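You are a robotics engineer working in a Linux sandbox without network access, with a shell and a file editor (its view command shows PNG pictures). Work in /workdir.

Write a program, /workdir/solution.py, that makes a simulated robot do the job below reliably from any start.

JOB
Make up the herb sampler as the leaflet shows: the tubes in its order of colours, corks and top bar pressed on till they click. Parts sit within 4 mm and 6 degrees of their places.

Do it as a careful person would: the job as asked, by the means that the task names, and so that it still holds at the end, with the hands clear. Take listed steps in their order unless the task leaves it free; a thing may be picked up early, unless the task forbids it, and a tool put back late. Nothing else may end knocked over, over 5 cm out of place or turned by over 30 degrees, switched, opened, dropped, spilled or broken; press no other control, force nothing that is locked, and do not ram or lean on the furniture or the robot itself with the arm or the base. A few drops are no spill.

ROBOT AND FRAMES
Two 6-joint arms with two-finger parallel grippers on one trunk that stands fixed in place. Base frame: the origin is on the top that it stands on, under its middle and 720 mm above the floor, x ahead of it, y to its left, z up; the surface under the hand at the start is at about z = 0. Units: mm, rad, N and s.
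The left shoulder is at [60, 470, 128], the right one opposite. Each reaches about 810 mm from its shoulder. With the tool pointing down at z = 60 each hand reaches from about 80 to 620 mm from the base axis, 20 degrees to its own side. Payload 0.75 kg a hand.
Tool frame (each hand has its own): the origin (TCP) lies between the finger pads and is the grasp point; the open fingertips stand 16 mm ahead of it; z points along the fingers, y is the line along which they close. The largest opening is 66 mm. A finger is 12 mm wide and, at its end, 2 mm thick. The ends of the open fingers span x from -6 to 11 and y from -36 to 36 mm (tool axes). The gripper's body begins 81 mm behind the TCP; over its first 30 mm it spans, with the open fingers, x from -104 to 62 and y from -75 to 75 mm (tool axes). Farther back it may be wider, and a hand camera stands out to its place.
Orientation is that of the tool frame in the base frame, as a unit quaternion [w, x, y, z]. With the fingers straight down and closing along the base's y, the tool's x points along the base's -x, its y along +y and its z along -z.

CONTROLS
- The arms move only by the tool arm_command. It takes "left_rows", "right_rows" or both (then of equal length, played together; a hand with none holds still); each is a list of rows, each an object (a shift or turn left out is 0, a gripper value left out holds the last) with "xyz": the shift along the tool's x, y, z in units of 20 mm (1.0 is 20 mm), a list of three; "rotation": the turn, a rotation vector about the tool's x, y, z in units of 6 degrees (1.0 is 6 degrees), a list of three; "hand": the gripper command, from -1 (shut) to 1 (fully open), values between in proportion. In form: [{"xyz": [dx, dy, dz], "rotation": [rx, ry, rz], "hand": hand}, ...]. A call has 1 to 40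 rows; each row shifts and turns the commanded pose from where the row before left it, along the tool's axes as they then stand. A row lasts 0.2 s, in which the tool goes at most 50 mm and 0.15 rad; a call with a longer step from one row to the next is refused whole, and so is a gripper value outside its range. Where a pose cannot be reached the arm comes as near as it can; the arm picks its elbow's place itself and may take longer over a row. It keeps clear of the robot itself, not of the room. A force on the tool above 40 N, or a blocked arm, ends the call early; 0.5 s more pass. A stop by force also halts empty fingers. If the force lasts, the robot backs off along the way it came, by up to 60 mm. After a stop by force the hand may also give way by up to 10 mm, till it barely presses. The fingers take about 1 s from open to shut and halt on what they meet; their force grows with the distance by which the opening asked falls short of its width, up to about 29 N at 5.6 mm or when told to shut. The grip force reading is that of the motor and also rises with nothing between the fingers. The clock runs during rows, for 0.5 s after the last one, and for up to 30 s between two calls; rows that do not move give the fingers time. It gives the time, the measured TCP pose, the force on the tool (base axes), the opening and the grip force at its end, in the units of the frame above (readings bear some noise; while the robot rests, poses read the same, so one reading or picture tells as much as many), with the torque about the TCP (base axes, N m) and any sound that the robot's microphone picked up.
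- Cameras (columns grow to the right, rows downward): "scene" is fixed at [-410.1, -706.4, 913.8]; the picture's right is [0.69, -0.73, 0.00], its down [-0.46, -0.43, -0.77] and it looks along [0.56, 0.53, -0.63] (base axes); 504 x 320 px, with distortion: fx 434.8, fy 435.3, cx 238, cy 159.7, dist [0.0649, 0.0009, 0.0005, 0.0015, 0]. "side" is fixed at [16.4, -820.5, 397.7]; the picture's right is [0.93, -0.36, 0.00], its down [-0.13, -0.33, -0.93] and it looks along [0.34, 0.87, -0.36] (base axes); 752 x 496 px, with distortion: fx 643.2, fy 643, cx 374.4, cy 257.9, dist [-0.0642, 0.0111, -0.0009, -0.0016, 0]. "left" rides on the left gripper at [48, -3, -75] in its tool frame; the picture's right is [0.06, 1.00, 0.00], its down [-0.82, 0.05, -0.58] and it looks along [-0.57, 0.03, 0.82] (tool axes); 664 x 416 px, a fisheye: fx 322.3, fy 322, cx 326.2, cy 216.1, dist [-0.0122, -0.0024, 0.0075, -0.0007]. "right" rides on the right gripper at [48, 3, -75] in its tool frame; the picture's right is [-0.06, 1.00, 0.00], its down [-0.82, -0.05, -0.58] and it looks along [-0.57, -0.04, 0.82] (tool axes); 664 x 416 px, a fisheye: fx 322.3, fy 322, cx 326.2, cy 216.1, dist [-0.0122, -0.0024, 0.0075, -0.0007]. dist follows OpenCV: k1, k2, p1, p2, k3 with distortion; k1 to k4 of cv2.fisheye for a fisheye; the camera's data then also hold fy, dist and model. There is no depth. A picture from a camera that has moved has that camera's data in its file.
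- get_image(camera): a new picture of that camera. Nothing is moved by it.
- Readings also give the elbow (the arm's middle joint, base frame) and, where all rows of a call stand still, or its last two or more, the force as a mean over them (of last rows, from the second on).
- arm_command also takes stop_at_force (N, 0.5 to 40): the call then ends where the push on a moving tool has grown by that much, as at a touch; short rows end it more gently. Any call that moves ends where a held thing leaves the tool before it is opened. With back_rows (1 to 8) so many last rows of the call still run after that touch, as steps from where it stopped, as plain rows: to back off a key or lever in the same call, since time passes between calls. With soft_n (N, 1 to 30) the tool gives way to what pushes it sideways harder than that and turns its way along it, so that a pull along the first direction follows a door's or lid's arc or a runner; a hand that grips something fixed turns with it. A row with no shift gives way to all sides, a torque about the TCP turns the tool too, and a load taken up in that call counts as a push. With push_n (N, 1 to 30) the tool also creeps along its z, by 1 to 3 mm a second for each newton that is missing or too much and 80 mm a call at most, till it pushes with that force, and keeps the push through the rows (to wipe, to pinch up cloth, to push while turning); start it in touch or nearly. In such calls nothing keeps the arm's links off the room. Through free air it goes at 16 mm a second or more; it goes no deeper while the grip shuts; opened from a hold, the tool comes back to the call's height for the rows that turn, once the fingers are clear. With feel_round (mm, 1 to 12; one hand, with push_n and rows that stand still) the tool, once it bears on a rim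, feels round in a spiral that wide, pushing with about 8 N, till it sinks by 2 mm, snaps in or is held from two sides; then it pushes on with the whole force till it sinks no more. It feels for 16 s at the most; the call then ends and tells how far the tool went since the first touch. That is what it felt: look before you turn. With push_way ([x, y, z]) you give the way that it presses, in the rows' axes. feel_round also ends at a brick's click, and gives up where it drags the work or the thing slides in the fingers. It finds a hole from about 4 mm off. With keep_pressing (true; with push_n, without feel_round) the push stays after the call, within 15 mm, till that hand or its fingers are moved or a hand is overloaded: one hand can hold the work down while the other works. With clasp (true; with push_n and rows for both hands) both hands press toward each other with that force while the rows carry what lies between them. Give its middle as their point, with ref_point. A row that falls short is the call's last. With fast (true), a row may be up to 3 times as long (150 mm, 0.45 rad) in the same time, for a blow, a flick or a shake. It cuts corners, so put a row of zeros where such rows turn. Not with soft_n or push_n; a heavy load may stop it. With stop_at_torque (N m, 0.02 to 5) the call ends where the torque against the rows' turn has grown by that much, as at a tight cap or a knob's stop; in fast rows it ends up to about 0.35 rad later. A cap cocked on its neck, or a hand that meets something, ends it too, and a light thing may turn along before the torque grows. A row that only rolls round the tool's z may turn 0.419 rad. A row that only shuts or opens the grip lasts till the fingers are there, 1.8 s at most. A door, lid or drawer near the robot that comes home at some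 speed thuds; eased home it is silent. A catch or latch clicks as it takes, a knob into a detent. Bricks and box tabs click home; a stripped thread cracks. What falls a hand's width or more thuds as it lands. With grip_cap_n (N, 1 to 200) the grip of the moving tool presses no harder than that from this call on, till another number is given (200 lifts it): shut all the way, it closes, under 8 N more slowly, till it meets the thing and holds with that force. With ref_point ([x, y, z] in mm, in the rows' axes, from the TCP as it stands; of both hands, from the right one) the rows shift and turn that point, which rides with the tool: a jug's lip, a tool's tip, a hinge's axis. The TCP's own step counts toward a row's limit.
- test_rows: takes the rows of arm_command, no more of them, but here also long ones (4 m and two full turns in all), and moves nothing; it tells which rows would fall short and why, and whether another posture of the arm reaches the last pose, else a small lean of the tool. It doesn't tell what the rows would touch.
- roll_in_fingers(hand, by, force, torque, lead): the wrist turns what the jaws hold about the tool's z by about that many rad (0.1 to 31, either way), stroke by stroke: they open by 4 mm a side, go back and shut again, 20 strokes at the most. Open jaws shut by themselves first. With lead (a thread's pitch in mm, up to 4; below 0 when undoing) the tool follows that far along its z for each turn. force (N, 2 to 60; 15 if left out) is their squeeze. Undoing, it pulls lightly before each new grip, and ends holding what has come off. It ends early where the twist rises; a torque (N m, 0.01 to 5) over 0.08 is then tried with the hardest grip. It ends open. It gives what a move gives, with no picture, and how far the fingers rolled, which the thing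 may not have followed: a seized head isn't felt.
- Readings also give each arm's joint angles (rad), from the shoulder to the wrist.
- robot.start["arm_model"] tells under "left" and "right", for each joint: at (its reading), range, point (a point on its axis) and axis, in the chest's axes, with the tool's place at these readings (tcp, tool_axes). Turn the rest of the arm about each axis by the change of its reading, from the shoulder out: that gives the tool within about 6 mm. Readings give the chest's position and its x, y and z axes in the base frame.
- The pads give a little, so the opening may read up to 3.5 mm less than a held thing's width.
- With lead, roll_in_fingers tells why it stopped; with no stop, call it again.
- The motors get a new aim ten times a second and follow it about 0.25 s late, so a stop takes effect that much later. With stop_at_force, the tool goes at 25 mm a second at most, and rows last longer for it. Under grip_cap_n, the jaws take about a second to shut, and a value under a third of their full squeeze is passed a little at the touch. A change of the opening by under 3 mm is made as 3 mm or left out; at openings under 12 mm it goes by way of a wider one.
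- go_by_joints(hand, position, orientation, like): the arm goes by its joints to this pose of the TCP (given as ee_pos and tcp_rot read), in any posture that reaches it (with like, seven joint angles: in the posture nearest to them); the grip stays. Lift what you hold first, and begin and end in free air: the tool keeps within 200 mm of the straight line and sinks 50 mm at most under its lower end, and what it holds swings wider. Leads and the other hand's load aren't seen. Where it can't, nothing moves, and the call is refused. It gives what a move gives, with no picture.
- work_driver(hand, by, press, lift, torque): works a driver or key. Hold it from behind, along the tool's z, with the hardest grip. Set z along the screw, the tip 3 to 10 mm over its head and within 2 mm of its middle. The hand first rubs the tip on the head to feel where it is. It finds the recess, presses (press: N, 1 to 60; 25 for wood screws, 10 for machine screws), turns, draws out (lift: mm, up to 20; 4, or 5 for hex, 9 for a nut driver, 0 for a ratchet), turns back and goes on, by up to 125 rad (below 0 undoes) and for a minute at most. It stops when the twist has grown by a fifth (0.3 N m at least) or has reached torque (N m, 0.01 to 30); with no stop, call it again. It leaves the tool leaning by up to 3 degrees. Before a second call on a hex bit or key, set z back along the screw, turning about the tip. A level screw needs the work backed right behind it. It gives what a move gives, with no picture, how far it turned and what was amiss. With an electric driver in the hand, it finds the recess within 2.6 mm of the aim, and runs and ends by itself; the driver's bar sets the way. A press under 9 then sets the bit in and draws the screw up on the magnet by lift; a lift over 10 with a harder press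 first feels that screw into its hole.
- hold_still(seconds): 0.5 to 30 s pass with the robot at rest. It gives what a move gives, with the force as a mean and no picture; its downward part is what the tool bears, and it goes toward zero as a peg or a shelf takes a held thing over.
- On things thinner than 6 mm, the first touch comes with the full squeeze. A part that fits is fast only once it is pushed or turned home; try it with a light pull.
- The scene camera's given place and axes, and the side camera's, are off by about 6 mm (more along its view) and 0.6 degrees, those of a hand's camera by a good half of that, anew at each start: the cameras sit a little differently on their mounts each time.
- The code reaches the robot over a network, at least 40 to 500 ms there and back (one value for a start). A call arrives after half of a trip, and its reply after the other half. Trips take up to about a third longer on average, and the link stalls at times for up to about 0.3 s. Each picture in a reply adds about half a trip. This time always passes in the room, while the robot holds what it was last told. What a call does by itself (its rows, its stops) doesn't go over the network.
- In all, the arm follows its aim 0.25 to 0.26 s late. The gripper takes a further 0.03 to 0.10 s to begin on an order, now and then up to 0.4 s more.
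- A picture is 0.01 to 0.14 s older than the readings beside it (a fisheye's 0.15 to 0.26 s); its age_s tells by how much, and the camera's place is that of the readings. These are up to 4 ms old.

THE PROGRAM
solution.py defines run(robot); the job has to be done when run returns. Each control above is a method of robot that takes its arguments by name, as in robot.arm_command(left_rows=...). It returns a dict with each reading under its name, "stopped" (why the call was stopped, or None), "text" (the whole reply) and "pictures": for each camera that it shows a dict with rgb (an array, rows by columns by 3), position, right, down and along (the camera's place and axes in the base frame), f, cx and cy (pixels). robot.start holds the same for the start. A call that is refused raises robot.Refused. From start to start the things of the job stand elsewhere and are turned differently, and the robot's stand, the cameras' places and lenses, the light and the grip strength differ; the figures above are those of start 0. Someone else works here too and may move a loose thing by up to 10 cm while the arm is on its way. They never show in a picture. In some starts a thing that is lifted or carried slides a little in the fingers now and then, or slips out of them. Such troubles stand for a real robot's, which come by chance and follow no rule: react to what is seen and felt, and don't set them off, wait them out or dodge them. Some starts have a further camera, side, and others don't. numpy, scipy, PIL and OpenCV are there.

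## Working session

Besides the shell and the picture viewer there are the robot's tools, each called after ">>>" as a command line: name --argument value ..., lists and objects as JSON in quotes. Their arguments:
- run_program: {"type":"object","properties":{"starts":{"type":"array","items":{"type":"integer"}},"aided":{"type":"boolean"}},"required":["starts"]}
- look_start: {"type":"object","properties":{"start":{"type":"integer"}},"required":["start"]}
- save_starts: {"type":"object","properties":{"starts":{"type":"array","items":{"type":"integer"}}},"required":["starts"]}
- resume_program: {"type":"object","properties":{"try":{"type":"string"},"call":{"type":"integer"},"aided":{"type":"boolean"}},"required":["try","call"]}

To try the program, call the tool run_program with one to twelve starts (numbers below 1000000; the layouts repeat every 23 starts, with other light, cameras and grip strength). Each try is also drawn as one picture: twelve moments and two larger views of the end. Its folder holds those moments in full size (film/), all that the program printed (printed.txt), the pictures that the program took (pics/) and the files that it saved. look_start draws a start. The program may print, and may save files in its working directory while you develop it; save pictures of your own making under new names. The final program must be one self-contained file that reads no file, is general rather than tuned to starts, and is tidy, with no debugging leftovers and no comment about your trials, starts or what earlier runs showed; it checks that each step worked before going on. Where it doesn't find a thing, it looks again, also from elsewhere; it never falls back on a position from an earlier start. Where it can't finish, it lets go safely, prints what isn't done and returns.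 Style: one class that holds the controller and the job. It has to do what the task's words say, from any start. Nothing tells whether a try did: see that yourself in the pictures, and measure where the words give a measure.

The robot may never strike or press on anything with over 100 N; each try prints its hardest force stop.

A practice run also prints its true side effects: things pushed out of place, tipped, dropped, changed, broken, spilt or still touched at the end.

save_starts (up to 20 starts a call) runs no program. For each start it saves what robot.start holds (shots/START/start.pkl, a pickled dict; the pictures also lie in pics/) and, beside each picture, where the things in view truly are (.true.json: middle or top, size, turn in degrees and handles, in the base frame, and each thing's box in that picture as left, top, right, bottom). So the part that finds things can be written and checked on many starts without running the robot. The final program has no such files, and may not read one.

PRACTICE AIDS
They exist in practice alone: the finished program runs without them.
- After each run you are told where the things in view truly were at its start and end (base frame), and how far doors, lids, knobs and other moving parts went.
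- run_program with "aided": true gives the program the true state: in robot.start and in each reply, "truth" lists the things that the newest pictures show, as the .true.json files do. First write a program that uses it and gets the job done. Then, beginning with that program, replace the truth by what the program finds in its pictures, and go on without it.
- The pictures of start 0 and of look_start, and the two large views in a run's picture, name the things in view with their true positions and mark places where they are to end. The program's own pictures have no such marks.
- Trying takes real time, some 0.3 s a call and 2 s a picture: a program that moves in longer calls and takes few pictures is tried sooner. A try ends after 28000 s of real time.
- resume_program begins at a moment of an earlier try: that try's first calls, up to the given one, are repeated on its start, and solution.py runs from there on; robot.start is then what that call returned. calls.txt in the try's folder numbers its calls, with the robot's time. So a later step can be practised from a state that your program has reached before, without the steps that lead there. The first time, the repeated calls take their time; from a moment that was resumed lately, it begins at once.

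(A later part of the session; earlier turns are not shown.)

```bash
cd /workdir/dev; cat src/a_head.py src/b_const.py src/c_geom.py
```

```text
"""Makes up the herb sampler: six tubes in the leaflet's order, six corks, the top bar.

The hand cameras do all the measuring. Outlines of the known parts are fitted to the edges in
their pictures, and every sighting of the stand also calibrates the arm that took it.
Lengths are in mm and angles in rad; a pose is a 4 x 4 matrix in the base frame.
"""
from itertools import permutations, product
from types import SimpleNamespace

import cv2
import numpy as np
from scipy import ndimage
from scipy.optimize import linear_sum_assignment
from scipy.spatial.transform import Rotation


# The kit. Each part has its origin in the middle of its underside and its z upward.
STAND_HALF, STAND_FOOT, STAND_TOP = (152.0, 40.0), 2.5, 40.0
HOLES, HOLE_RADIUS, HOLE_FLOOR = 42.0 * (np.arange(6) - 2.5), 12.6, 10.0
POST_X, POST_RADIUS, POST_TOP = 138.0, 7.0, 134.0
PEG_RADIUS, PEG_TOP = 4.0, 146.0
TUBE_LENGTH, TUBE_BORE, HERB_TOP = 110.0, 10.7, 97.0
SLEEVE, SLEEVE_RADIUS = (44.0, 84.0), 12.7
PLUG_LENGTH, PLUG_RADIUS, PLUG_END = 11.0, 10.1, 8.35
CORK_HEIGHT, CORK_RADIUS = 22.8, 13.45
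CORK_SEAT = HOLE_FLOOR + TUBE_LENGTH - PLUG_LENGTH
CORK_TILTS = np.radians([0, 68, 92, 180])
BAR_HALF, BAR_HEIGHT = (152.0, 15.0), 16.0
TRAY_FLOOR = 6.0
TABLE = (100, -540), (480, 1140)
# The leaflet leans away along its x. LEAFLET_ROW are the first and last sleeve of its finished picture.
LEAFLET_LENGTH, LEAFLET_WIDTH, LEAFLET_SLOPE = 328.0, 420.0, np.radians(54)
LEAFLET_ROW = np.array([(48.0, 65.0, 66.0), (40.0, -20.0, 55.0)])

# The robot.
JOINTS = [0, 1, 3, 4, 5, 6]
FINE_JOINTS = [1, 3, 4, 5]
STIFFNESS = np.array([43.0, 265.0, 227.0, 10.0, 37.0, 10.4]) * 1000
SURPLUS = 0.01
WRIST_REACH = 596.0
FULL_OPENING = 66.0
PAD, TIP = np.array([3.5, 0.0, 10.5]), np.array([7.0, 0.0, 15.8])
CAMERA, CLEAR_SIGHT = np.array([48.0, 0.0, -75.0]), np.array([-0.24, 0.0, 0.97])
FINGER_EDGES = (((12.6, 10.6, -4.2), (8.4, 2.4, 15.8), 14),
                ((8.4, 0.0, 15.8), (-1.2, 0.0, 15.8), 6),
                ((-1.2, 0.0, 15.8), (-16.0, 4.1, -24.2), 20))
FINGER_BORDER = np.array([(-40, 11, -72), (-16, 4.1, -24.2), (-1.2, 0, 15.8), (8.4, 0, 15.8),
                          (8.4, 2.4, 15.8), (15, 16, -17), (21, 20, -30), (22, 60, -32), (22, 200, -32)])
# Balls (x, y, z, radius) that fill a shut finger, and the rest of the hand.
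FINGER_BALLS = np.array([(1, 1.5, 14, 2.2), (6.5, 1.5, 14, 2.2), (-1, 3.5, 6, 3.5), (8, 3.5, 6, 3.5),
                         (-3, 6.5, -5, 5), (9.5, 6.5, -5, 5), (-6, 10.5, -18, 7), (12.5, 10.5, -18, 7),
                         (-8, 15, -33, 9.5), (17, 15, -33, 9.5), (-9, 17, -50, 10.5), (8, 17, -50, 10.5),
                         (26, 17, -50, 10.5), (-3, 17, -66, 10), (18, 17, -66, 10)])
HAND_BALLS = np.array([(x, y, -88, 15) for x in (-10, 17) for y in np.linspace(-62, 62, 9)]
                      + [(46, 0, -81, 16), (-45, 0, -112, 20), (-86, 6, -109, 20), (-86, -6, -109, 20),
                         (-75, 0, -135, 25), (0, 0, -135, 40), (0, 0, -190, 45)])
POLE = (60.0, 0.0), 42.0
# Grips to choose from; how much wider than a part the fingers open, and how far it is first lifted.
LEANS, ROLLS = np.radians([-48, -42, -34, -22, -10, 0, 10, 18, 26, 34, 42, 50]), np.radians([0, -7, 7, -13, 13])
TAKE, LET_GO, LIFT = 19.0, 13.0, 36.0
# Where the left hand looks from: x, y, z, facing and lean (degrees). The right hand's are mirrored.
PARKING = (290, 370, 240, 0, 0)
STAND_VIEWS = ((250, 90, 250, 0, 0), (310, 150, 220, -50, 0), (200, 50, 200, -10, 15), (250, 250, 240, -10, 0))
LEAFLET_VIEWS = ((370, 60, 200, 0, 40), (250, 90, 250, 0, 0), (370, 190, 200, 0, 40),
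                 (320, 10, 200, -15, 35), (330, 300, 200, -10, 35))
TABLE_VIEWS = ((310, 330, 250, 0, 0), (250, 350, 230, 0, 15), (380, 210, 220, 0, 0), (300, 440, 230, -40, 10),
               (380, 350, 220, -20, 0), (260, 230, 230, 30, 10), (310, 150, 220, -50, 0), (250, 90, 250, 0, 0),
               (370, 40, 210, -10, 22), (190, 230, 230, -30, 0), (190, 90, 230, -70, 0), (430, 150, 210, -80, 10))
# The same in the stand's frame, for watching the top bar.
BAR_VIEWS = ((150, 65, 235, 0, 22), (180, 70, 235, -12, 24), (210, 75, 240, -25, 25), (200, 110, 230, -20, 32))
# Looks at the stand: at which of its x, with what facing and lean, and from how far.
GAZES = ((40, 0, 3, 260), (0, -15, 25, 280), (60, -50, 5, 250), (90, 25, 15, 240), (110, -25, 30, 260),
         (30, -75, 15, 250), (100, -35, 12, 240), (130, 0, 22, 250), (140, -60, 25, 260), (70, -5, 35, 300))
UP = np.array([0.0, 0.0, 1.0])


class Trouble(Exception):
    """A step did not work."""


class NoWay(Trouble):
    """A hand cannot get to a pose; it has not moved."""


# ---------------------------------------------------------------- poses

def unit(v):
    return v / (np.linalg.norm(v, axis=-1, keepdims=True) + 1e-12)


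def turn(vector):
    return cv2.Rodrigues(np.array(vector, float))[0]


def make_pose(position=(0, 0, 0), rotation=np.eye(3)):
    pose = np.eye(4)
    pose[:3, :3], pose[:3, 3] = rotation, position
    return pose


def level_pose(x, y, z, yaw=0.0):
    return make_pose((x, y, z), turn(yaw * UP))


def inverse(pose):
    return make_pose(-pose[:3, :3].T @ pose[:3, 3], pose[:3, :3].T)


def apply(pose, points):
    return np.asarray(points, float) @ pose[:3, :3].T + pose[:3, 3]


def nudge(pose, step):
    """The pose shifted by step[:3] and turned about its origin by step[3:], in outer axes."""
    return make_pose(pose[:3, 3] + step[:3], turn(step[3:]) @ pose[:3, :3])


def shifted(pose, shift):
    return make_pose(pose[:3, 3] + shift, pose[:3, :3])


def gap(to, start):
    """The step with which nudge takes one pose to another."""
    rotation = Rotation.from_matrix(to[:3, :3] @ start[:3, :3].T).as_rotvec()
    return np.r_[to[:3, 3] - start[:3, 3], rotation]


def heading(vector):
    return float(np.arctan2(vector[1], vector[0]))


def direction(angle):
    return np.array([np.cos(angle), np.sin(angle), 0.0])


def wrapped(angle):
    return (angle + np.pi) % (2 * np.pi) - np.pi


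def tool_axes(facing, lean=0.0, roll=0.0):
    """Fingers down, the camera looking toward `facing`, the fingertips leant that way by `lean`."""
    flip = np.diag([-1.0, 1.0, -1.0])
    return turn(facing * UP) @ turn((roll, 0, 0)) @ turn((0, -lean, 0)) @ flip


def spread(*sigmas):
    return np.diag(np.square(np.array(sigmas, float)))


def lever(origin, point):
    """Turns a step about `origin` into the same step about `point`."""
    return np.block([[np.eye(3), np.cross(np.eye(3), point - origin).T], [np.zeros((3, 3)), np.eye(3)]])


def play(pose, frame, *sigmas):
    """The covariance of a part's step when it has this much play in the axes of `frame`."""
    link = lever(frame[:3, 3], pose[:3, 3]) @ np.kron(np.eye(2), frame[:3, :3])
    return link @ spread(*sigmas) @ link.T


def distance_to(points, solids):
    """From each point to the nearest solid: (pose of its middle, half sizes, rounding of its sides)."""
    nearest = np.full(points.shape[:-1], np.inf)
    for pose, half, rounding in solids:
        over = abs(apply(inverse(pose), points)) - half
        side = (np.linalg.norm(np.maximum(over[..., :2], 0), axis=-1) - rounding
                + np.minimum(over[..., :2].max(-1), 0))
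        outside = np.hypot(np.maximum(side, 0), np.maximum(over[..., 2], 0))
        nearest = np.minimum(nearest, outside + np.minimum(np.maximum(side, over[..., 2]), 0))
    return nearest


# ---------------------------------------------------------------- arm kinematics

def forward(arm, q):
    """The tool's pose at these joint angles, and its Jacobian."""
    rotation, offset, axes, points = np.eye(3), np.zeros(3), [], []
    for axis, point, angle in zip(arm.axes, arm.points, q - arm.at):
        axes.append(rotation @ axis)
        points.append(rotation @ point + offset)
        rotation = rotation @ turn(axis * angle)
        offset = points[-1] - rotation @ point
    pose = make_pose(offset, rotation) @ arm.tool
    return pose, np.c_[np.cross(axes, pose[:3, 3] - points), axes].T


def stretch(arm, pose):
    """How far the wrist is from the shoulder."""
    return np.linalg.norm(apply(pose, arm.wrist) - arm.points[1])


def twist(arm, pose):
    """How far the hand faces to the left of the line from the shoulder."""
    return wrapped(heading(pose[:3, 1]) - np.pi / 2 - heading(pose[:3, 3] - arm.points[1]))


def lean_of(pose):
    return float(np.arctan2(-pose[2, 0], -pose[2, 2]))


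def backed(pose, distance):
    return shifted(pose, -distance * pose[:3, 2])


def lookout(arm, place):
    x, y, z, facing, lean = place
    return make_pose((x, arm.side * y, z), tool_axes(arm.side * np.radians(facing), np.radians(lean)))


def gaze(arm, point, facing, lean, distance):
    """The tool pose whose camera sees a point clear of the fingers; degrees, mirrored for the right hand."""
    axes = tool_axes(arm.side * np.radians(facing), np.radians(lean))
    return make_pose(point - axes @ (CAMERA + distance * CLEAR_SIGHT), axes)


def trace(arm, start, goal, speed, ease=True):
    """The poses of a straight move, `speed` mm apart at the most, that starts and ends gently."""
    swing = wrapped(heading(goal[:3, 3] - arm.points[1]) - heading(start[:3, 3] - arm.points[1]))
    yaw = twist(arm, goal) - twist(arm, start) + swing
    step = gap(make_pose(goal[:3, 3], turn(-yaw * UP) @ goal[:3, :3]), start)
    length = max(np.linalg.norm(step[:3]) / speed, (np.linalg.norm(step[3:]) + abs(yaw)) / min(0.125, speed / 120))
    rows = np.arange(int(length + (3.2 if ease else 1)))
    paces = np.minimum(1, np.minimum((rows + 1) / 2, 0.15 * 2.4 ** np.minimum(rows[::-1], 3))) ** ease
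    return [nudge(nudge(start, part * step), np.r_[0, 0, 0, 0, 0, part * yaw])
            for part in np.cumsum(paces) / paces.sum()]


def follow(arm, poses, q=None, wrist=0.1):
    """Joint angles along a chain of poses with the wrist bent by at least so much, or None."""
    if q is None:
        q = arm.at.copy()
        q[0] += arm.axes[0, 2] * (heading(poses[0][:3, 3] - arm.points[1]) - heading(arm.tool[:3, 3] - arm.points[1]))
        q[5] += arm.axes[5, 2] * (twist(arm, poses[0]) - twist(arm, arm.tool))
    chain = []
    for pose in poses:
        q = solve_joints(arm, pose, q) if stretch(arm, pose) < WRIST_REACH + 4 else None
        if q is None or (q < arm.limits[0] + 0.08).any() or (q > arm.limits[1] - 0.08).any() or q[4] < wrist:
            return None
        chain.append(q)
    return chain


def solve_joints(arm, pose, q):
    """The joint angles next to q that give this pose, or None."""
    q = np.array(q, float)
    for _ in range(40):
        here, jacobian = forward(arm, q)
        step = np.linalg.lstsq(jacobian, gap(pose, here), rcond=None)[0]
        q += step / max(1.0, abs(step).max() / 0.3)
        if abs(step).max() < 2e-3:
            return q
    return None


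def friction_band(arm, pose):
    """Middle and half width of the lead that each joint's aim needs before the joint slides."""
    radius = np.linalg.norm(apply(pose, 0.7 * arm.wrist)[:2] - arm.points[1][:2])
    middle = np.array([0.0, -0.048 * radius, -5.5, 0.0, 1.0, 0.0])
    half = np.array([3.0, 7.0 + 0.019 * radius, 6.5, 2.5, 4.0, 3.0])
    return middle / 1000, half / 1000


# ---------------------------------------------------------------- pictures

def project(lens, points):
    """Pixels of points in a fisheye camera's frame."""
    radius = np.hypot(points[..., 0], points[..., 1]) + 1e-9
    angle = np.arctan2(radius, points[..., 2])
    scale = angle * np.polyval(lens.bend, angle * angle) / radius
    return lens.centre + lens.focal * points[..., :2] * scale[..., None]


def pixels_of(view, points):
    return project(view.lens, apply(inverse(view.pose), points))


def rays_of(view, pixels):
    """Unit directions, in the base frame, in which these pixels look."""
    flat = (np.atleast_2d(pixels) - view.lens.centre) / view.lens.focal
    angle = bent = np.linalg.norm(flat, axis=1)
    for _ in range(6):
        angle = bent / np.polyval(view.lens.bend, angle * angle)
    return np.c_[np.sin(angle)[:, None] * unit(flat), np.cos(angle)] @ view.pose[:3, :3].T


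def on_level(view, pixels, z):
    rays, eye = rays_of(view, pixels), view.pose[:3, 3]
    return eye + rays * ((z - eye[2]) / np.minimum(rays[:, 2], -1e-3))[:, None]


def sample(image, pixels):
    grid = pixels.reshape(len(pixels), -1, 2).astype(np.float32)
    values = cv2.remap(image, grid, None, cv2.INTER_LINEAR)
    return values.reshape(pixels.shape[:-1] + image.shape[2:])


def top_view(view, z, corner, size, cell):
    """Grid points on the level z and the pixels that show them."""
    x, y = np.meshgrid(*(c + np.arange(0, s, cell) for c, s in zip(corner, size)), indexing="ij")
    points = np.dstack([x, y, np.full_like(x, z, dtype=float)])
    return points, pixels_of(view, points)


def behind(points, eye, rods):
    """Which points are hidden from the eye by one of the rods (end, end, radius)."""
    hidden, sight = np.zeros(len(points), bool), points - eye
    for start, end, radius in rods:
        axis, offset = end - start, start - eye
        along = np.full(len(points), 0.5)
        for _ in range(4):
            part = ((offset + along[:, None] * axis) * sight).sum(1) / (sight * sight).sum(1)
            nearest = np.clip(part, 0, 1)[:, None] * sight - offset
            along = np.clip(nearest @ axis / (axis @ axis), 0, 1)
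        hidden |= np.linalg.norm(nearest - along[:, None] * axis, axis=1) < radius
    return hidden


# ---------------------------------------------------------------- outlines
# An outline is an array of rows (point, tangent) in the frame of its part, as seen from `eye`.

def line(start, end, count):
    start, end = np.array(start, float), np.array(end, float)
    steps = (np.arange(count)[:, None] + 0.5) / count
    return np.c_[start + steps * (end - start), np.tile(unit(end - start), (count, 1))]


def ring(centre, radius, count):
    angles = 2 * np.pi * np.arange(count) / count
    cos, sin, zero = np.cos(angles), np.sin(angles), np.zeros(count)
    return np.c_[centre + radius * np.c_[cos, sin, zero], -sin, cos, zero]


def arc(middle, z, radius, span, count):
    """Part of a level ring about the z axis, `span` to either side of the heading `middle`."""
    angles = middle + np.linspace(-span, span, count)
    cos, sin, zero = np.cos(angles), np.sin(angles), np.zeros(count)
    return np.c_[radius * cos, radius * sin, zero + z, -sin, cos, zero]


def flanks(eye, x, low, high, count):
    """The two sides of an upright cone at (x, 0); low and high are each (z, radius)."""
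    to_eye = eye[:2] - (x, 0)
    radius = low[1] + (high[1] - low[1]) * (eye[2] - low[0]) / (high[0] - low[0])
    if np.linalg.norm(to_eye) < 1.15 * abs(radius):
        return np.zeros((0, 6))
    half = np.arccos(radius / np.linalg.norm(to_eye))
    sides = [direction(heading(to_eye) + sign * half) for sign in (1, -1)]
    return np.vstack([line((x, 0, low[0]) + low[1] * side, (x, 0, high[0]) + high[1] * side, count)
                      for side in sides])


def box_outline(eye, half, bottom, top, spacing):
    corners = np.array([(1, -1), (1, 1), (-1, 1), (-1, -1), (1, -1)]) * half
    edges = []
    for start, end in zip(corners, corners[1:]):
        count = max(4, int(np.linalg.norm(end - start) / spacing))
        edges.append(line((*start, top), (*end, top), count))
        middle = (start + end) / 2
        if unit(middle) @ unit(eye - (*middle, top))[:2] > 0.3:
            edges.append(line((*start, bottom), (*end, bottom), count // 2))
    return np.vstack(edges)


def stand_outline(eye):
    parts = [box_outline(eye, STAND_HALF, STAND_FOOT, STAND_TOP, 7)]
    parts += [ring((x, 0, STAND_TOP), HOLE_RADIUS, 20) for x in HOLES]
    for x in (-POST_X, POST_X):
        parts.append(flanks(eye, x, (STAND_TOP + 6, POST_RADIUS), (POST_TOP - 4, POST_RADIUS), 12))
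        parts.append(flanks(eye, x, (POST_TOP + 4, PEG_RADIUS), (PEG_TOP - 2, PEG_RADIUS), 3))
    return np.vstack(parts)


def tube_outline(eye):
    near, (low, high) = heading(eye), SLEEVE
    return np.vstack([flanks(eye, 0, (low + 2, SLEEVE_RADIUS), (high - 2, SLEEVE_RADIUS), 14),
                      arc(near, low, SLEEVE_RADIUS, 1.2, 16), arc(near, high, SLEEVE_RADIUS, 1.2, 16),
                      arc(near, TUBE_LENGTH, TUBE_BORE, 0.9, 12)])


def cork_outline(eye):
    outline = np.vstack([
        ring((0, 0, 0), PLUG_END, 24), flanks(eye, 0, (2.5, PLUG_RADIUS), (10, PLUG_RADIUS), 5),
        ring((0, 0, PLUG_LENGTH), CORK_RADIUS, 36), ring((0, 0, CORK_HEIGHT), CORK_RADIUS, 36),
        flanks(eye, 0, (PLUG_LENGTH + 1, CORK_RADIUS), (CORK_HEIGHT - 1, CORK_RADIUS), 5)])
    sight = outline[:, None, :3] + unit(eye - outline[:, :3])[:, None] * np.arange(1, 26)[:, None]
    radius = np.interp(sight[..., 2], [0, 2, PLUG_LENGTH, PLUG_LENGTH + 0.01, CORK_HEIGHT],
                       [PLUG_END, PLUG_RADIUS, PLUG_RADIUS, CORK_RADIUS, CORK_RADIUS], 0, 0)
    return outline[(np.hypot(sight[..., 0], sight[..., 1]) > radius - 0.3).all(1)]


def bar_outline(eye):
    ends = [line((x, -13, BAR_HEIGHT), (x, 13, BAR_HEIGHT), 6) for x in (-BAR_HALF[0], BAR_HALF[0])]
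    holes = [ring((x, 0, BAR_HEIGHT), PEG_RADIUS, 12) for x in (-POST_X, POST_X)]
    return np.vstack([box_outline(eye, BAR_HALF, 0.5, BAR_HEIGHT, 6), *ends, *holes])


def finger_outline(opening):
    edges = []
    for side in (1, -1):
        for *ends, count in FINGER_EDGES:
            start, end = ((np.array(ends) + (0, opening / 2, 0)) * (1, side, 1))[::side]
            edges.append(line(start + 0.1 * (end - start), end - 0.1 * (end - start), count))
    return np.vstack(edges)


def in_picture(view, pose, outline):
    """The outline's points in the camera's frame, their pixels and the normals there."""
    to_camera = inverse(view.pose) @ pose
    points = apply(to_camera, outline[:, :3])
    pixels = project(view.lens, points)
    along = unit(project(view.lens, points + 0.1 * outline[:, 3:] @ to_camera[:3, :3].T) - pixels)
    return points, pixels, along[:, ::-1] * (1, -1)


def find_edges(view, pixels, normals, width):
    """Along each normal, the offset of the most likely edge and whether there is one."""
    offsets = np.arange(-width - 1, width + 1.01, 0.5)
    spots = pixels[:, None] + offsets[:, None] * normals[:, None]
    along = (normals[:, ::-1] * (1, -1))[:, None]
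    profile = sum(sample(view.smooth, spots + k * along) for k in (-1, 0, 1)) / 3
    slope = np.linalg.norm(profile[:, 2:] - profile[:, :-2], axis=2)
    before, at, after = slope[:, :-2], slope[:, 1:-1], slope[:, 2:]
    offsets = offsets[2:-2]
    peaks = (at >= before) & (at >= after) & (at > view.grain)
    merit = np.sqrt(at) * peaks * np.exp(-0.5 * (offsets / (0.9 * width)) ** 2)
    best = np.arange(len(pixels)), merit.argmax(1)
    curve = np.minimum(before[best] - 2 * at[best] + after[best], -1e-9)
    return offsets[best[1]] + 0.25 * (before[best] - after[best]) / curve, merit[best] > 0


def fit(view, shape, guess, prior, widths, rods=(), start=None, noise=1.0):
    """Fits a part's outline to a picture. The prior is the covariance of the step from `guess`."""
    pose, stiffness = guess if start is None else start, np.linalg.inv(prior)
    eye, axes = view.pose[:3, 3], view.pose[:3, :3]
    result = SimpleNamespace(pose=guess, doubt=prior, hits=0, share=0.0)
    for width in widths:
        outline = shape(apply(inverse(pose), eye))
        _, pixels, normals = in_picture(view, pose, outline)
        seen = sample(view.clear, pixels) > 0.9
        seen &= ~behind(apply(pose, outline[:, :3]), eye, rods)
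        if seen.sum() < 8:
            return result
        outline, pixels, normals = outline[seen], pixels[seen], normals[seen]
        offsets, found = find_edges(view, pixels, normals, width)
        edges = pixels + offsets[:, None] * normals
        for _ in range(3):
            points, pixels, _ = in_picture(view, pose, outline)
            misses = ((edges - pixels) * normals).sum(1)
            moved = project(view.lens, points + 0.01 * axes[:, None]) - pixels
            slopes = (moved * normals).sum(2).T / 0.01
            slopes = np.c_[slopes, np.cross(outline[:, :3] @ pose[:3, :3].T, slopes)]
            weights = found / (1 + (misses / max(0.5, width / 4)) ** 2) / noise ** 2
            doubt = np.linalg.inv(slopes.T * weights @ slopes + stiffness)
            pose = nudge(pose, doubt @ (slopes.T * weights @ misses - stiffness @ gap(pose, guess)))
    hits = int((found & (abs(misses) < 0.9)).sum())
    return SimpleNamespace(pose=pose, doubt=doubt, hits=hits, share=hits / len(found))


def best_placing(evidence, patches, yaws, cell):
    """Where on a top view a pattern of patches (x, y, half sizes, weight) collects most evidence."""
    reach = int(max(np.hypot(abs(x) + a, abs(y) + b) for x, y, a, b, _ in patches) / cell) + 1
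    grid = cell * np.mgrid[-reach:reach + 1, -reach:reach + 1]
    best = (-np.inf,)
    for yaw in yaws:
        u, v = np.tensordot(turn(-yaw * UP)[:2, :2], grid, 1)
        pattern = np.zeros(u.shape, np.float32)
        for x, y, a, b, weight in patches:
            pattern[(abs(u - x) <= a) & (abs(v - y) <= b)] = weight
        score = cv2.filter2D(evidence, -1, pattern, borderType=cv2.BORDER_CONSTANT)
        index = np.unravel_index(score.argmax(), score.shape)
        best = max(best, (score[index] / abs(pattern).sum(), index, yaw))
    return best


def peaks(score, size, least, most):
    """Indices of the highest local maxima."""
    found = np.argwhere((score == ndimage.maximum_filter(score, size)) & (score > least))
    return sorted(map(tuple, found), key=lambda index: -score[index])[:most]


def hue_gap(one, other):
    return abs(wrapped(heading(one) - heading(other)))


# ---------------------------------------------------------------- the loose parts
# `width` is what the gripper reads on a part, `grip` the height at which it is held.

TUBE = SimpleNamespace(
    name="tube", outline=tube_outline, half=np.array([0, 0, TUBE_LENGTH / 2]), rounding=SLEEVE_RADIUS,
    width=24.0, grip=98.0, wring=0.1, shadow=14.5, balls=np.array([(0, 0, z, SLEEVE_RADIUS) for z in range(10, 101, 15)]))
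CORK = SimpleNamespace(
    name="cork", outline=cork_outline, half=np.array([0, 0, CORK_HEIGHT / 2]), rounding=CORK_RADIUS,
    width=26.0, grip=17.0, wring=0.13, shadow=15.0, balls=np.array([(0, 0, 10.0, 11.0), (0, 0, 14.0, 14.0)]))
BAR = SimpleNamespace(
    name="top bar", outline=bar_outline, half=np.array([*BAR_HALF, BAR_HEIGHT / 2]), rounding=0.0,
    width=29.0, grip=10.0, wring=0.02, shadow=18.0, balls=np.array([(x, y, 8, 8) for x in range(-144, 145, 12) for y in (-7, 7)]))


def middle_of(kind, pose):
    return apply(pose, kind.half * UP)


def tilt_of(pose):
    return float(np.arccos(np.clip(pose[2, 2], -1, 1)))


def lowest(kind, pose):
    """The height of the lowest point of a tube or cork."""
    rims = ((0, PLUG_END), (PLUG_LENGTH, CORK_RADIUS)) if kind is CORK else ((0, kind.rounding),)
    return min(apply(pose, z * UP)[2] - radius * np.sin(tilt_of(pose))
               for z, radius in (*rims, (2 * kind.half[2], kind.rounding)))


def resting(kind, spot, level, tilt=0.0, toward=0.0):
    """The pose of a part whose middle is over `spot` and whose top is tilted toward a heading."""
    pose = make_pose(rotation=turn(toward * UP) @ turn((0, tilt, 0)))
    return shifted(pose, np.r_[spot[:2] - middle_of(kind, pose)[:2], level - lowest(kind, pose)])


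def solid_of(kind, pose):
    return pose @ make_pose(kind.half * UP), kind.half, kind.rounding


def spins(pose, count=24):
    """A pose and the same turned about its own z, in equal steps."""
    return [pose @ level_pose(0, 0, 0, 2 * np.pi * k / count) for k in range(count)]


def hand_balls(opening):
    finger = FINGER_BALLS + (0, opening / 2, 0, 0)
    return np.vstack([finger, finger * (1, -1, 1, 1), HAND_BALLS])


def room(poses, balls, solids):
    """For each tool pose, the least distance from the balls to the solids and, but for fingers, the table."""
    poses, fingers = np.array(poses), 2 * len(FINGER_BALLS)
    points = balls[:, :3] @ poses[..., :3, :3].swapaxes(-1, -2) + poses[..., None, :3, 3]
    distances = distance_to(points, solids)
    distances[..., fingers:] = np.minimum(distances[..., fingers:], points[..., fingers:, 2] - TRAY_FLOOR)
    return (distances - balls[:, 3]).min(-1)
```

```bash
cd /workdir/dev; cat src/d_ctrl.py src/e_see.py
```

```text
class HerbSampler:
    """The controller of both arms, what they have seen, and the job."""

    def __init__(self, robot):
        self.robot = robot
        self.reading = robot.start
        self.left, self.right = self.make_arm("left", 1, 0), self.make_arm("right", -1, 12)
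        # Per arm six joint offsets and six of the camera's mount; then the stand's x, y and yaw.
        self.state = np.zeros(27)
        self.state[[2, 14, 26]] = 0.014, 0.014, np.pi / 2
        per_arm = [0.012, 0.008, 0.01, 0.025, 0.025, 0.05, 3, 3, 5, 0.005, 0.005, 0.005]
        self.doubt = spread(*per_arm, *per_arm, 100, 100, 1)
        self.random = np.random.default_rng(0)
        self.parts, self.fixtures, self.plate, self.colours, self.lost = [], {}, 0, None, None
        self.slots, self.corked, self.bar_on, self.clicks = [False] * 6, [False] * 6, False, 0

    # ------------------------------------------------------------ moving

    def make_arm(self, name, side, first):
        start = self.robot.start
        model, chest = start["arm_model"][name], np.array(start["chest position"], float)
        axes = Rotation.from_matrix(np.transpose(model["tool_axes"])).as_matrix()
        arm = SimpleNamespace(
            name=name, side=side, offsets=slice(first, first + 6),
            mounting=slice(first + 6, first + 12), at=np.array(model["at"])[JOINTS],
            limits=np.array(model["range"])[JOINTS].T, axes=unit(np.array(model["axis"])[JOINTS]),
            points=np.array(model["point"])[JOINTS] + chest,
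            tool=make_pose(chest + model["tcp"], axes), aim=None, trim=np.zeros((2, 6)),
            mount=None, grey=None, load=None)
        arm.wrist = apply(inverse(arm.tool), arm.points[4])
        return arm

    def read_pose(self, arm):
        w, *xyz = self.reading[arm.name + "_tcp_rot"]
        return make_pose(self.reading[arm.name + "_ee_pos"], Rotation.from_quat([*xyz, w]).as_matrix())

    def opening(self, arm):
        return self.reading[arm.name + "_opening"]

    def joints(self, arm):
        """The true joint angles: those of the read pose plus the calibrated offsets."""
        coarse = np.array(self.reading[arm.name + "_joint angles"])[JOINTS]
        fine = solve_joints(arm, self.read_pose(arm), coarse)
        return (coarse if fine is None else fine) + self.state[arm.offsets]

    def pose(self, arm):
        return forward(arm, self.joints(arm))[0]

    def anchor(self, arm):
        """Makes the arm's aim known again, by ordering it to where it is."""
        here = self.read_pose(arm)
        middle, _ = friction_band(arm, here)
        aim = forward(arm, self.joints(arm) - self.state[arm.offsets] + middle)[0]
        *xyz, w = Rotation.from_matrix(aim[:3, :3]).as_quat()
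        self.reading = self.robot.go_by_joints(
            hand=arm.name, position=aim[:3, 3].tolist(), orientation=[float(v) for v in (w, *xyz)],
            like=self.reading[arm.name + "_joint angles"])
        arm.aim = aim

    def send(self, arm, aims, opening=None, **options):
        """Plays a chain of aims as rows."""
        rows = []
        for aim in aims:
            step = gap(aim, arm.aim)
            parts = int(max(np.linalg.norm(step[:3]) / 49, np.linalg.norm(step[3:]) / 0.149)) + 1
            for _ in range(parts):
                local = step.reshape(2, 3) @ arm.aim[:3, :3] / parts
                rows.append({"xyz": (local[0] / 20).tolist(),
                             "rotation": (np.degrees(local[1]) / 6).tolist()})
                arm.aim = nudge(arm.aim, step / parts)
        if opening is not None:
            rows[0]["hand"] = 2 * opening / FULL_OPENING - 1
        for first in range(0, len(rows), 40):
            self.reading = self.robot.arm_command(
                **{arm.name + "_rows": rows[first:first + 40]}, **options)
            self.clicks += self.reading["text"].count("snap")
            if self.reading["stopped"]:
                raise Trouble(f"the {arm.name} arm was stopped: {self.reading['stopped']}")

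    def move(self, arm, *goals, speed=32.0, opening=None, free=True):
        """Goes through the goals in straight lines, each joint's aim led across its friction band."""
        first = self.joints(arm)
        poses = [pose for leg in zip((self.pose(arm), *goals), goals) for pose in trace(arm, *leg, speed)]
        chain = follow(arm, poses, first)
        if chain is None:
            raise NoWay(f"the {arm.name} arm does not reach {goals[-1][:3, 3].round()}")
        aims, way, turning_point = [], np.zeros(6), first
        for pose, q in zip(poses, chain):
            way = np.where(abs(q - turning_point) > 6e-4, np.sign(q - turning_point), way)
            turning_point = np.where(way * (q - turning_point) > 0, q, turning_point)
            middle, half = friction_band(arm, pose)
            lead = way * half + np.where(way > 0, arm.trim[1], np.where(way < 0, arm.trim[0], 0))
            aims.append(forward(arm, q - self.state[arm.offsets] + middle + lead)[0])
        rest = forward(arm, q - self.state[arm.offsets] + middle + arm.trim.mean(0))[0]
        self.send(arm, aims + [aims[-1], rest], opening)
        if free:
            miss = np.clip(q - self.joints(arm), -0.006, 0.006)
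            arm.trim = np.clip(arm.trim + 0.3 * miss * [way < 0, way > 0], -0.012, 0.012)

    def aimed(self, arm):
        """The joint angles to which the motors are pulling."""
        return solve_joints(arm, arm.aim, self.joints(arm)) + self.state[arm.offsets]

    def lead(self, arm, *angles):
        """Aims the motors at each set of joint angles in turn, and waits for the last."""
        aims = [forward(arm, q - self.state[arm.offsets])[0] for q in angles]
        self.send(arm, aims + aims[-1:])

    def miss(self, arm, point, goal):
        """What a point of the tool lacks of where the goal pose has it, in x, y, z, and the tool in yaw."""
        here = self.pose(arm)
        return np.r_[apply(goal, point) - apply(here, point), gap(goal, here)[5]]

    def fine_step(self, arm, point, change):
        """The turns of the shoulder and the light wrist joints that make this change of x, y, z and yaw."""
        here, jacobian = forward(arm, self.joints(arm))
        link, step = lever(here[:3, 3], apply(here, point)) @ jacobian, np.zeros(6)
        step[FINE_JOINTS] = np.linalg.solve(link[[0, 1, 2, 5]][:, FINE_JOINTS], change)
        return step

    def ease(self, arm, point, goal):
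        """Takes a point of the tool a short way. Friction holds the waist and elbow, so it does not wander."""
        miss, (middle, half) = self.miss(arm, point, goal), friction_band(arm, goal)
        miss[2] *= abs(miss[2]) > 1.0
        rest, down = self.joints(arm) + middle + arm.trim.mean(0), -np.sign(miss[2])
        aim = np.clip(self.aimed(arm), rest - half - SURPLUS, rest + half + SURPLUS)
        aim[1] += down * max(0, half[1] - down * (aim - rest)[1])
        rows = int(np.linalg.norm(miss) / 2) + 2
        self.lead(arm, *np.linspace(aim, aim + self.fine_step(arm, point, miss), rows)[1:])

    def settle(self, arm, point, goal, within):
        for _ in range(6):
            miss = self.miss(arm, point, goal)
            if np.hypot(*miss[:2]) < within and abs(miss[2]) < 2 and abs(miss[3]) < within / 100:
                return
            self.ease(arm, point, goal)

    def wring(self, arm, point, angle):
        """Twists the tool to and fro about the upright through a point of it, and keeps pushing as it did."""
        aim, step = self.aimed(arm), self.fine_step(arm, point, (0, 0, 0, angle))
        self.lead(arm, *(aim + part * step for part in (1, 0, -1, 0) * 2))

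    def set_opening(self, arm, opening, **options):
        self.send(arm, [arm.aim], opening, **options)

    def lower(self, arm, most):
        """Sinks until something bears the hand up, by `most` at the most."""
        goal = self.pose(arm)
        for _ in range(int(most / 6)):
            goal = shifted(goal, -6 * UP)
            self.move(arm, goal, speed=4, free=False)
            if self.pose(arm)[2, 3] - goal[2, 3] > 4.5:
                return

    def press(self, arm, point, forces):
        """Bears straight down with a point of the tool, harder and harder; True if something clicked.

        Each soft joint is led as far as the force bends it, and the shoulder across its friction too.
        """
        here, jacobian = forward(arm, self.joints(arm))
        give = -(lever(here[:3, 3], apply(here, point)) @ jacobian)[2] / STIFFNESS
        middle, half = friction_band(arm, here)
        free, clicks = self.aimed(arm), self.clicks
        for force in forces:
            free[1] = (self.joints(arm) + middle + half + arm.trim[1])[1]
            self.lead(arm, *np.linspace(self.aimed(arm), free + force * give, 4)[1:])
            if self.clicks > clicks or np.linalg.norm((apply(self.pose(arm), point) - apply(here, point))[:2]) > 5:
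                break
        free[1] -= 2 * half[1]
        self.lead(arm, *np.linspace(free + force * give, free, 4))
        return self.clicks > clicks
    # ------------------------------------------------------------ seeing

    def mount(self, arm):
        step = self.state[arm.mounting].reshape(2, 3) @ arm.mount[:3, :3].T
        return nudge(arm.mount, step.ravel())

    def look(self, arm):
        """A picture from the arm's camera, taken at rest."""
        self.reading = self.robot.hold_still(seconds=0.5)
        picture = self.robot.get_image(camera=arm.name)["pictures"][arm.name]
        if arm.mount is None:
            axes = Rotation.from_matrix(np.c_[picture["right"], picture["down"], picture["along"]])
            arm.mount = inverse(self.read_pose(arm)) @ make_pose(picture["position"], axes.as_matrix())
        return self.make_view(arm, picture)

    def make_view(self, arm, picture):
        lens = SimpleNamespace(centre=np.array([picture["cx"], picture["cy"]]),
                               focal=np.array([picture["f"], picture["fy"]]),
                               bend=np.r_[picture["dist"][3::-1], 1.0])
        rgb = np.asarray(picture["rgb"], np.float32)
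        view = SimpleNamespace(arm=arm, lens=lens, q=self.joints(arm) - self.state[arm.offsets],
                               opening=self.opening(arm), rgb=rgb)
        view.smooth = cv2.GaussianBlur(np.sqrt(rgb / 255), (0, 0), 0.7)
        view.grain = max(0.008, 3.0 * float(np.median(abs(np.diff(view.smooth, axis=1)))))
        self.place(view)
        self.mask_fingers(view)
        self.balance(view)
        return view

    def balance(self, view):
        """Adds hue, saturation and lightness, measured against the grey of the table."""
        arm, soft = view.arm, cv2.GaussianBlur(view.rgb, (0, 0), 1.0) + 6
        spots = np.log(soft[::3, ::3][view.clear[::3, ::3] > 0])
        spots = spots[spots.sum(1) > np.percentile(spots.sum(1), 30)]
        casts, grey = spots - spots.mean(1, keepdims=True), np.full(3, 5.0) if arm.grey is None else arm.grey
        for radius in (0.25, 0.16, 0.08, 0.05) if arm.grey is None else (0.07, 0.05):
            near = spots[np.linalg.norm(casts - (grey - grey.mean()), axis=1) < radius]
            grey = np.median(near, axis=0) if len(near) > 200 else grey
        arm.grey = grey if arm.grey is None else arm.grey
        red, green, blue = (soft / np.exp(grey)).astype(np.float32).transpose(2, 0, 1)
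        view.light = np.maximum(np.maximum(red, green), blue)
        view.colour = np.dstack([red - (green + blue) / 2, 0.866 * (green - blue)]) / view.light[..., None]
        view.hue = np.degrees(np.arctan2(view.colour[..., 1], view.colour[..., 0]))
        view.saturation, view.glare = np.linalg.norm(view.colour, axis=2), soft[..., 0] > 250

    def place(self, view):
        """Sets where the picture was taken from, by the present calibration."""
        view.tool, view.jacobian = forward(view.arm, view.q + self.state[view.arm.offsets])
        view.pose = view.tool @ self.mount(view.arm)

    def mask_fingers(self, view):
        height, width = view.rgb.shape[:2]
        rows, columns = np.mgrid[:height, :width]
        clear = np.hypot(columns - view.lens.centre[0], rows - view.lens.centre[1]) < 1.02 * view.lens.focal[0]
        clear = clear.astype(np.float32)
        for side in (1, -1):
            corners = (FINGER_BORDER + (0, view.opening / 2, 0)) * (1, side, 1)
            points = np.vstack([line(a, b, 8)[:, :3] for a, b in zip(corners, corners[1:])])
            pixels = pixels_of(view, apply(view.tool, points))
            pixels = np.vstack([pixels, (pixels[-1, 0], 2 * height), (pixels[0, 0], 2 * height)])
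            cv2.fillPoly(clear, [pixels.round().astype(np.int32)], 0)
        clear[[0, -1]] = clear[:, [0, -1]] = 0
        view.clear = cv2.erode(clear, np.ones((7, 7), np.uint8))

    def learn(self, view, guess, found, link, extra):
        """Updates the calibration from a fit whose step from `guess` is link @ state + noise."""
        prior = link @ self.doubt @ link.T + extra
        gain = self.doubt @ link.T @ np.linalg.inv(prior)
        self.state = self.state + gain @ gap(found.pose, guess)
        self.place(view)
        return self.doubt - gain @ (prior - found.doubt) @ gain.T

    def link(self, view, guess, rides=False):
        """How a thing at `guess` would seem to move for an error in each calibrated value."""
        link = np.zeros((6, len(self.state)))
        link[:, view.arm.mounting] = -lever(view.pose[:3, 3], guess[:3, 3]) @ np.kron(np.eye(2), view.pose[:3, :3])
        if not rides:
            link[:, view.arm.offsets] = -lever(view.tool[:3, 3], guess[:3, 3]) @ view.jacobian
        return link

    def calibrate_mount(self, views):
        """Finds how the camera sits on the hand, from the fingers, which stand out in a blend of pictures."""
        view = SimpleNamespace(**vars(views[-1]))
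        view.smooth, view.clear = np.mean([each.smooth for each in views], axis=0), np.ones_like(view.clear)
        self.place(view)
        outline = finger_outline(view.opening)
        points, _, normals = in_picture(view, view.tool, outline)
        shifts = np.mgrid[-9:10, -9:10, -16:17:1.5].reshape(3, -1).T
        pixels, grey = project(view.lens, points - shifts[:, None]), view.smooth.sum(2)
        contrast = sample(grey, pixels - 3 * normals) - sample(grey, pixels + 3 * normals)
        shift = shifts[np.clip(contrast, -0.4, 0.4).sum(1).argmax()]
        link, extra = self.link(view, view.tool, rides=True), spread(0.3, 0.1, 0.3, 0.002, 0.002, 0.002)
        found = fit(view, lambda eye: outline, view.tool, link @ self.doubt @ link.T + extra,
                    (4, 3, 2), start=shifted(view.tool, -view.pose[:3, :3] @ shift), noise=0.5)
        if found.share > 0.8:
            self.doubt = self.learn(view, view.tool, found, link, extra)
            for each in views:
                self.place(each)
                self.mask_fingers(each)
        return found.share > 0.8

    def stand(self):
        """The stand's pose; its x points to the robot's left."""
        return level_pose(*self.state[24:26], 0, self.state[26])

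    def rods(self):
        """What may hide parts of the stand: the things in it, and those in the hands."""
        things = [(arm.load.kind, self.pose(arm) @ arm.load.held) for arm in (self.left, self.right) if arm.load]
        return [(*apply(pose, kind.balls[[0, -1], :3] * (1, 0, 1)), kind.shadow) for kind, pose in things + self.fitted()]

    def fitted(self):
        """Kind and pose of each part that has been put in its place."""
        seats = [(TUBE, x, HOLE_FLOOR) for x, tube in zip(HOLES, self.slots) if tube]
        seats += [(CORK, x, CORK_SEAT) for x, corked in zip(HOLES, self.corked) if corked]
        seats += [(BAR, 0, POST_TOP)] * self.bar_on
        return [(kind, self.stand() @ level_pose(x, 0, z)) for kind, x, z in seats]

    def track_stand(self, view, tries=3, near=None):
        """Fits the stand near where it is believed to be and learns from it; the fit, or None."""
        extra = spread(0.5, 0.5, 0.7, 0.0025, 0.0025, 0.002)
        self.doubt[24:, 24:] += spread(0.3, 0.3, 0.001)
        before, start, rods = self.state.copy(), near, self.rods()
        self.place(view)
        for final in (False, True):
            guess = self.stand()
            link = self.link(view, guess)
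            link[[0, 1, 5], 24:] = np.eye(3)
            prior = link @ self.doubt @ link.T + extra
            found = fit(view, stand_outline, guess, prior, (4, 3, 2), rods, start, noise=1.5)
            for attempt in range(0 if final else tries):
                if found.share > 0.8:
                    break
                step = (attempt > 0) * self.random.normal(size=6) * (6, 6, 5, 0.03, 0.03, 0.02)
                other = fit(view, stand_outline, guess, prior, (14, 10, 7, 4, 3, 2), rods,
                            nudge(guess if near is None else near, step), noise=1.5)
                found = other if other.hits > found.hits else found
            expected = np.linalg.norm(gap(found.pose, guess) * [1, 1, 1, 150, 150, 150]) < 4
            if found.share < 0.62 or found.hits < (15 if expected and not final else 40):
                self.state = before
                self.place(view)
                return None
            seen = inverse(view.pose) @ found.pose
            doubt = self.learn(view, guess, found, link, extra)
            start = view.pose @ seen
            if final or expected:
                self.doubt = doubt
                return found

    def teak(self, view):
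        """+1 where the picture shows the colour of teak, -1 where it does not, 0 where hidden."""
        teak = (view.hue > 13) & (view.hue < 33 + 12 * view.glare) & (view.saturation > 0.28) & (view.light > 0.4)
        return (2 * teak.astype(np.float32) - 1) * view.clear

    def find_stand(self, view):
        """Searches the whole picture for the stand; the fit, or None."""
        self.place(view)
        points, pixels = top_view(view, STAND_TOP, *TABLE, 4)
        (length, width), rim = STAND_HALF, 14
        patches = [(0, 0, length + rim, width + rim, -0.7), (0, 0, length, width, 1), (0, 0, 120, 10, 0)]
        score, index, yaw = best_placing(sample(self.teak(view), pixels), patches,
                                         np.radians(np.arange(0, 180, 3)), 4)
        if score < 0.25:
            return None
        before = self.state.copy(), self.doubt.copy()
        yaw = self.state[26] + wrapped(2 * (yaw - self.state[26])) / 2
        if np.linalg.norm((np.r_[points[index][:2], yaw] - self.state[24:]) * (1, 1, 150)) > 45:
            self.state[24:] = *points[index][:2], yaw
            self.doubt[24:], self.doubt[:, 24:] = 0, 0
            self.doubt[24:, 24:] = spread(40, 40, 0.2)
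        found = self.track_stand(view, 25, level_pose(*points[index][:2], 0, yaw))
        if found is None:
            self.state, self.doubt = before
            self.place(view)
        return found
```

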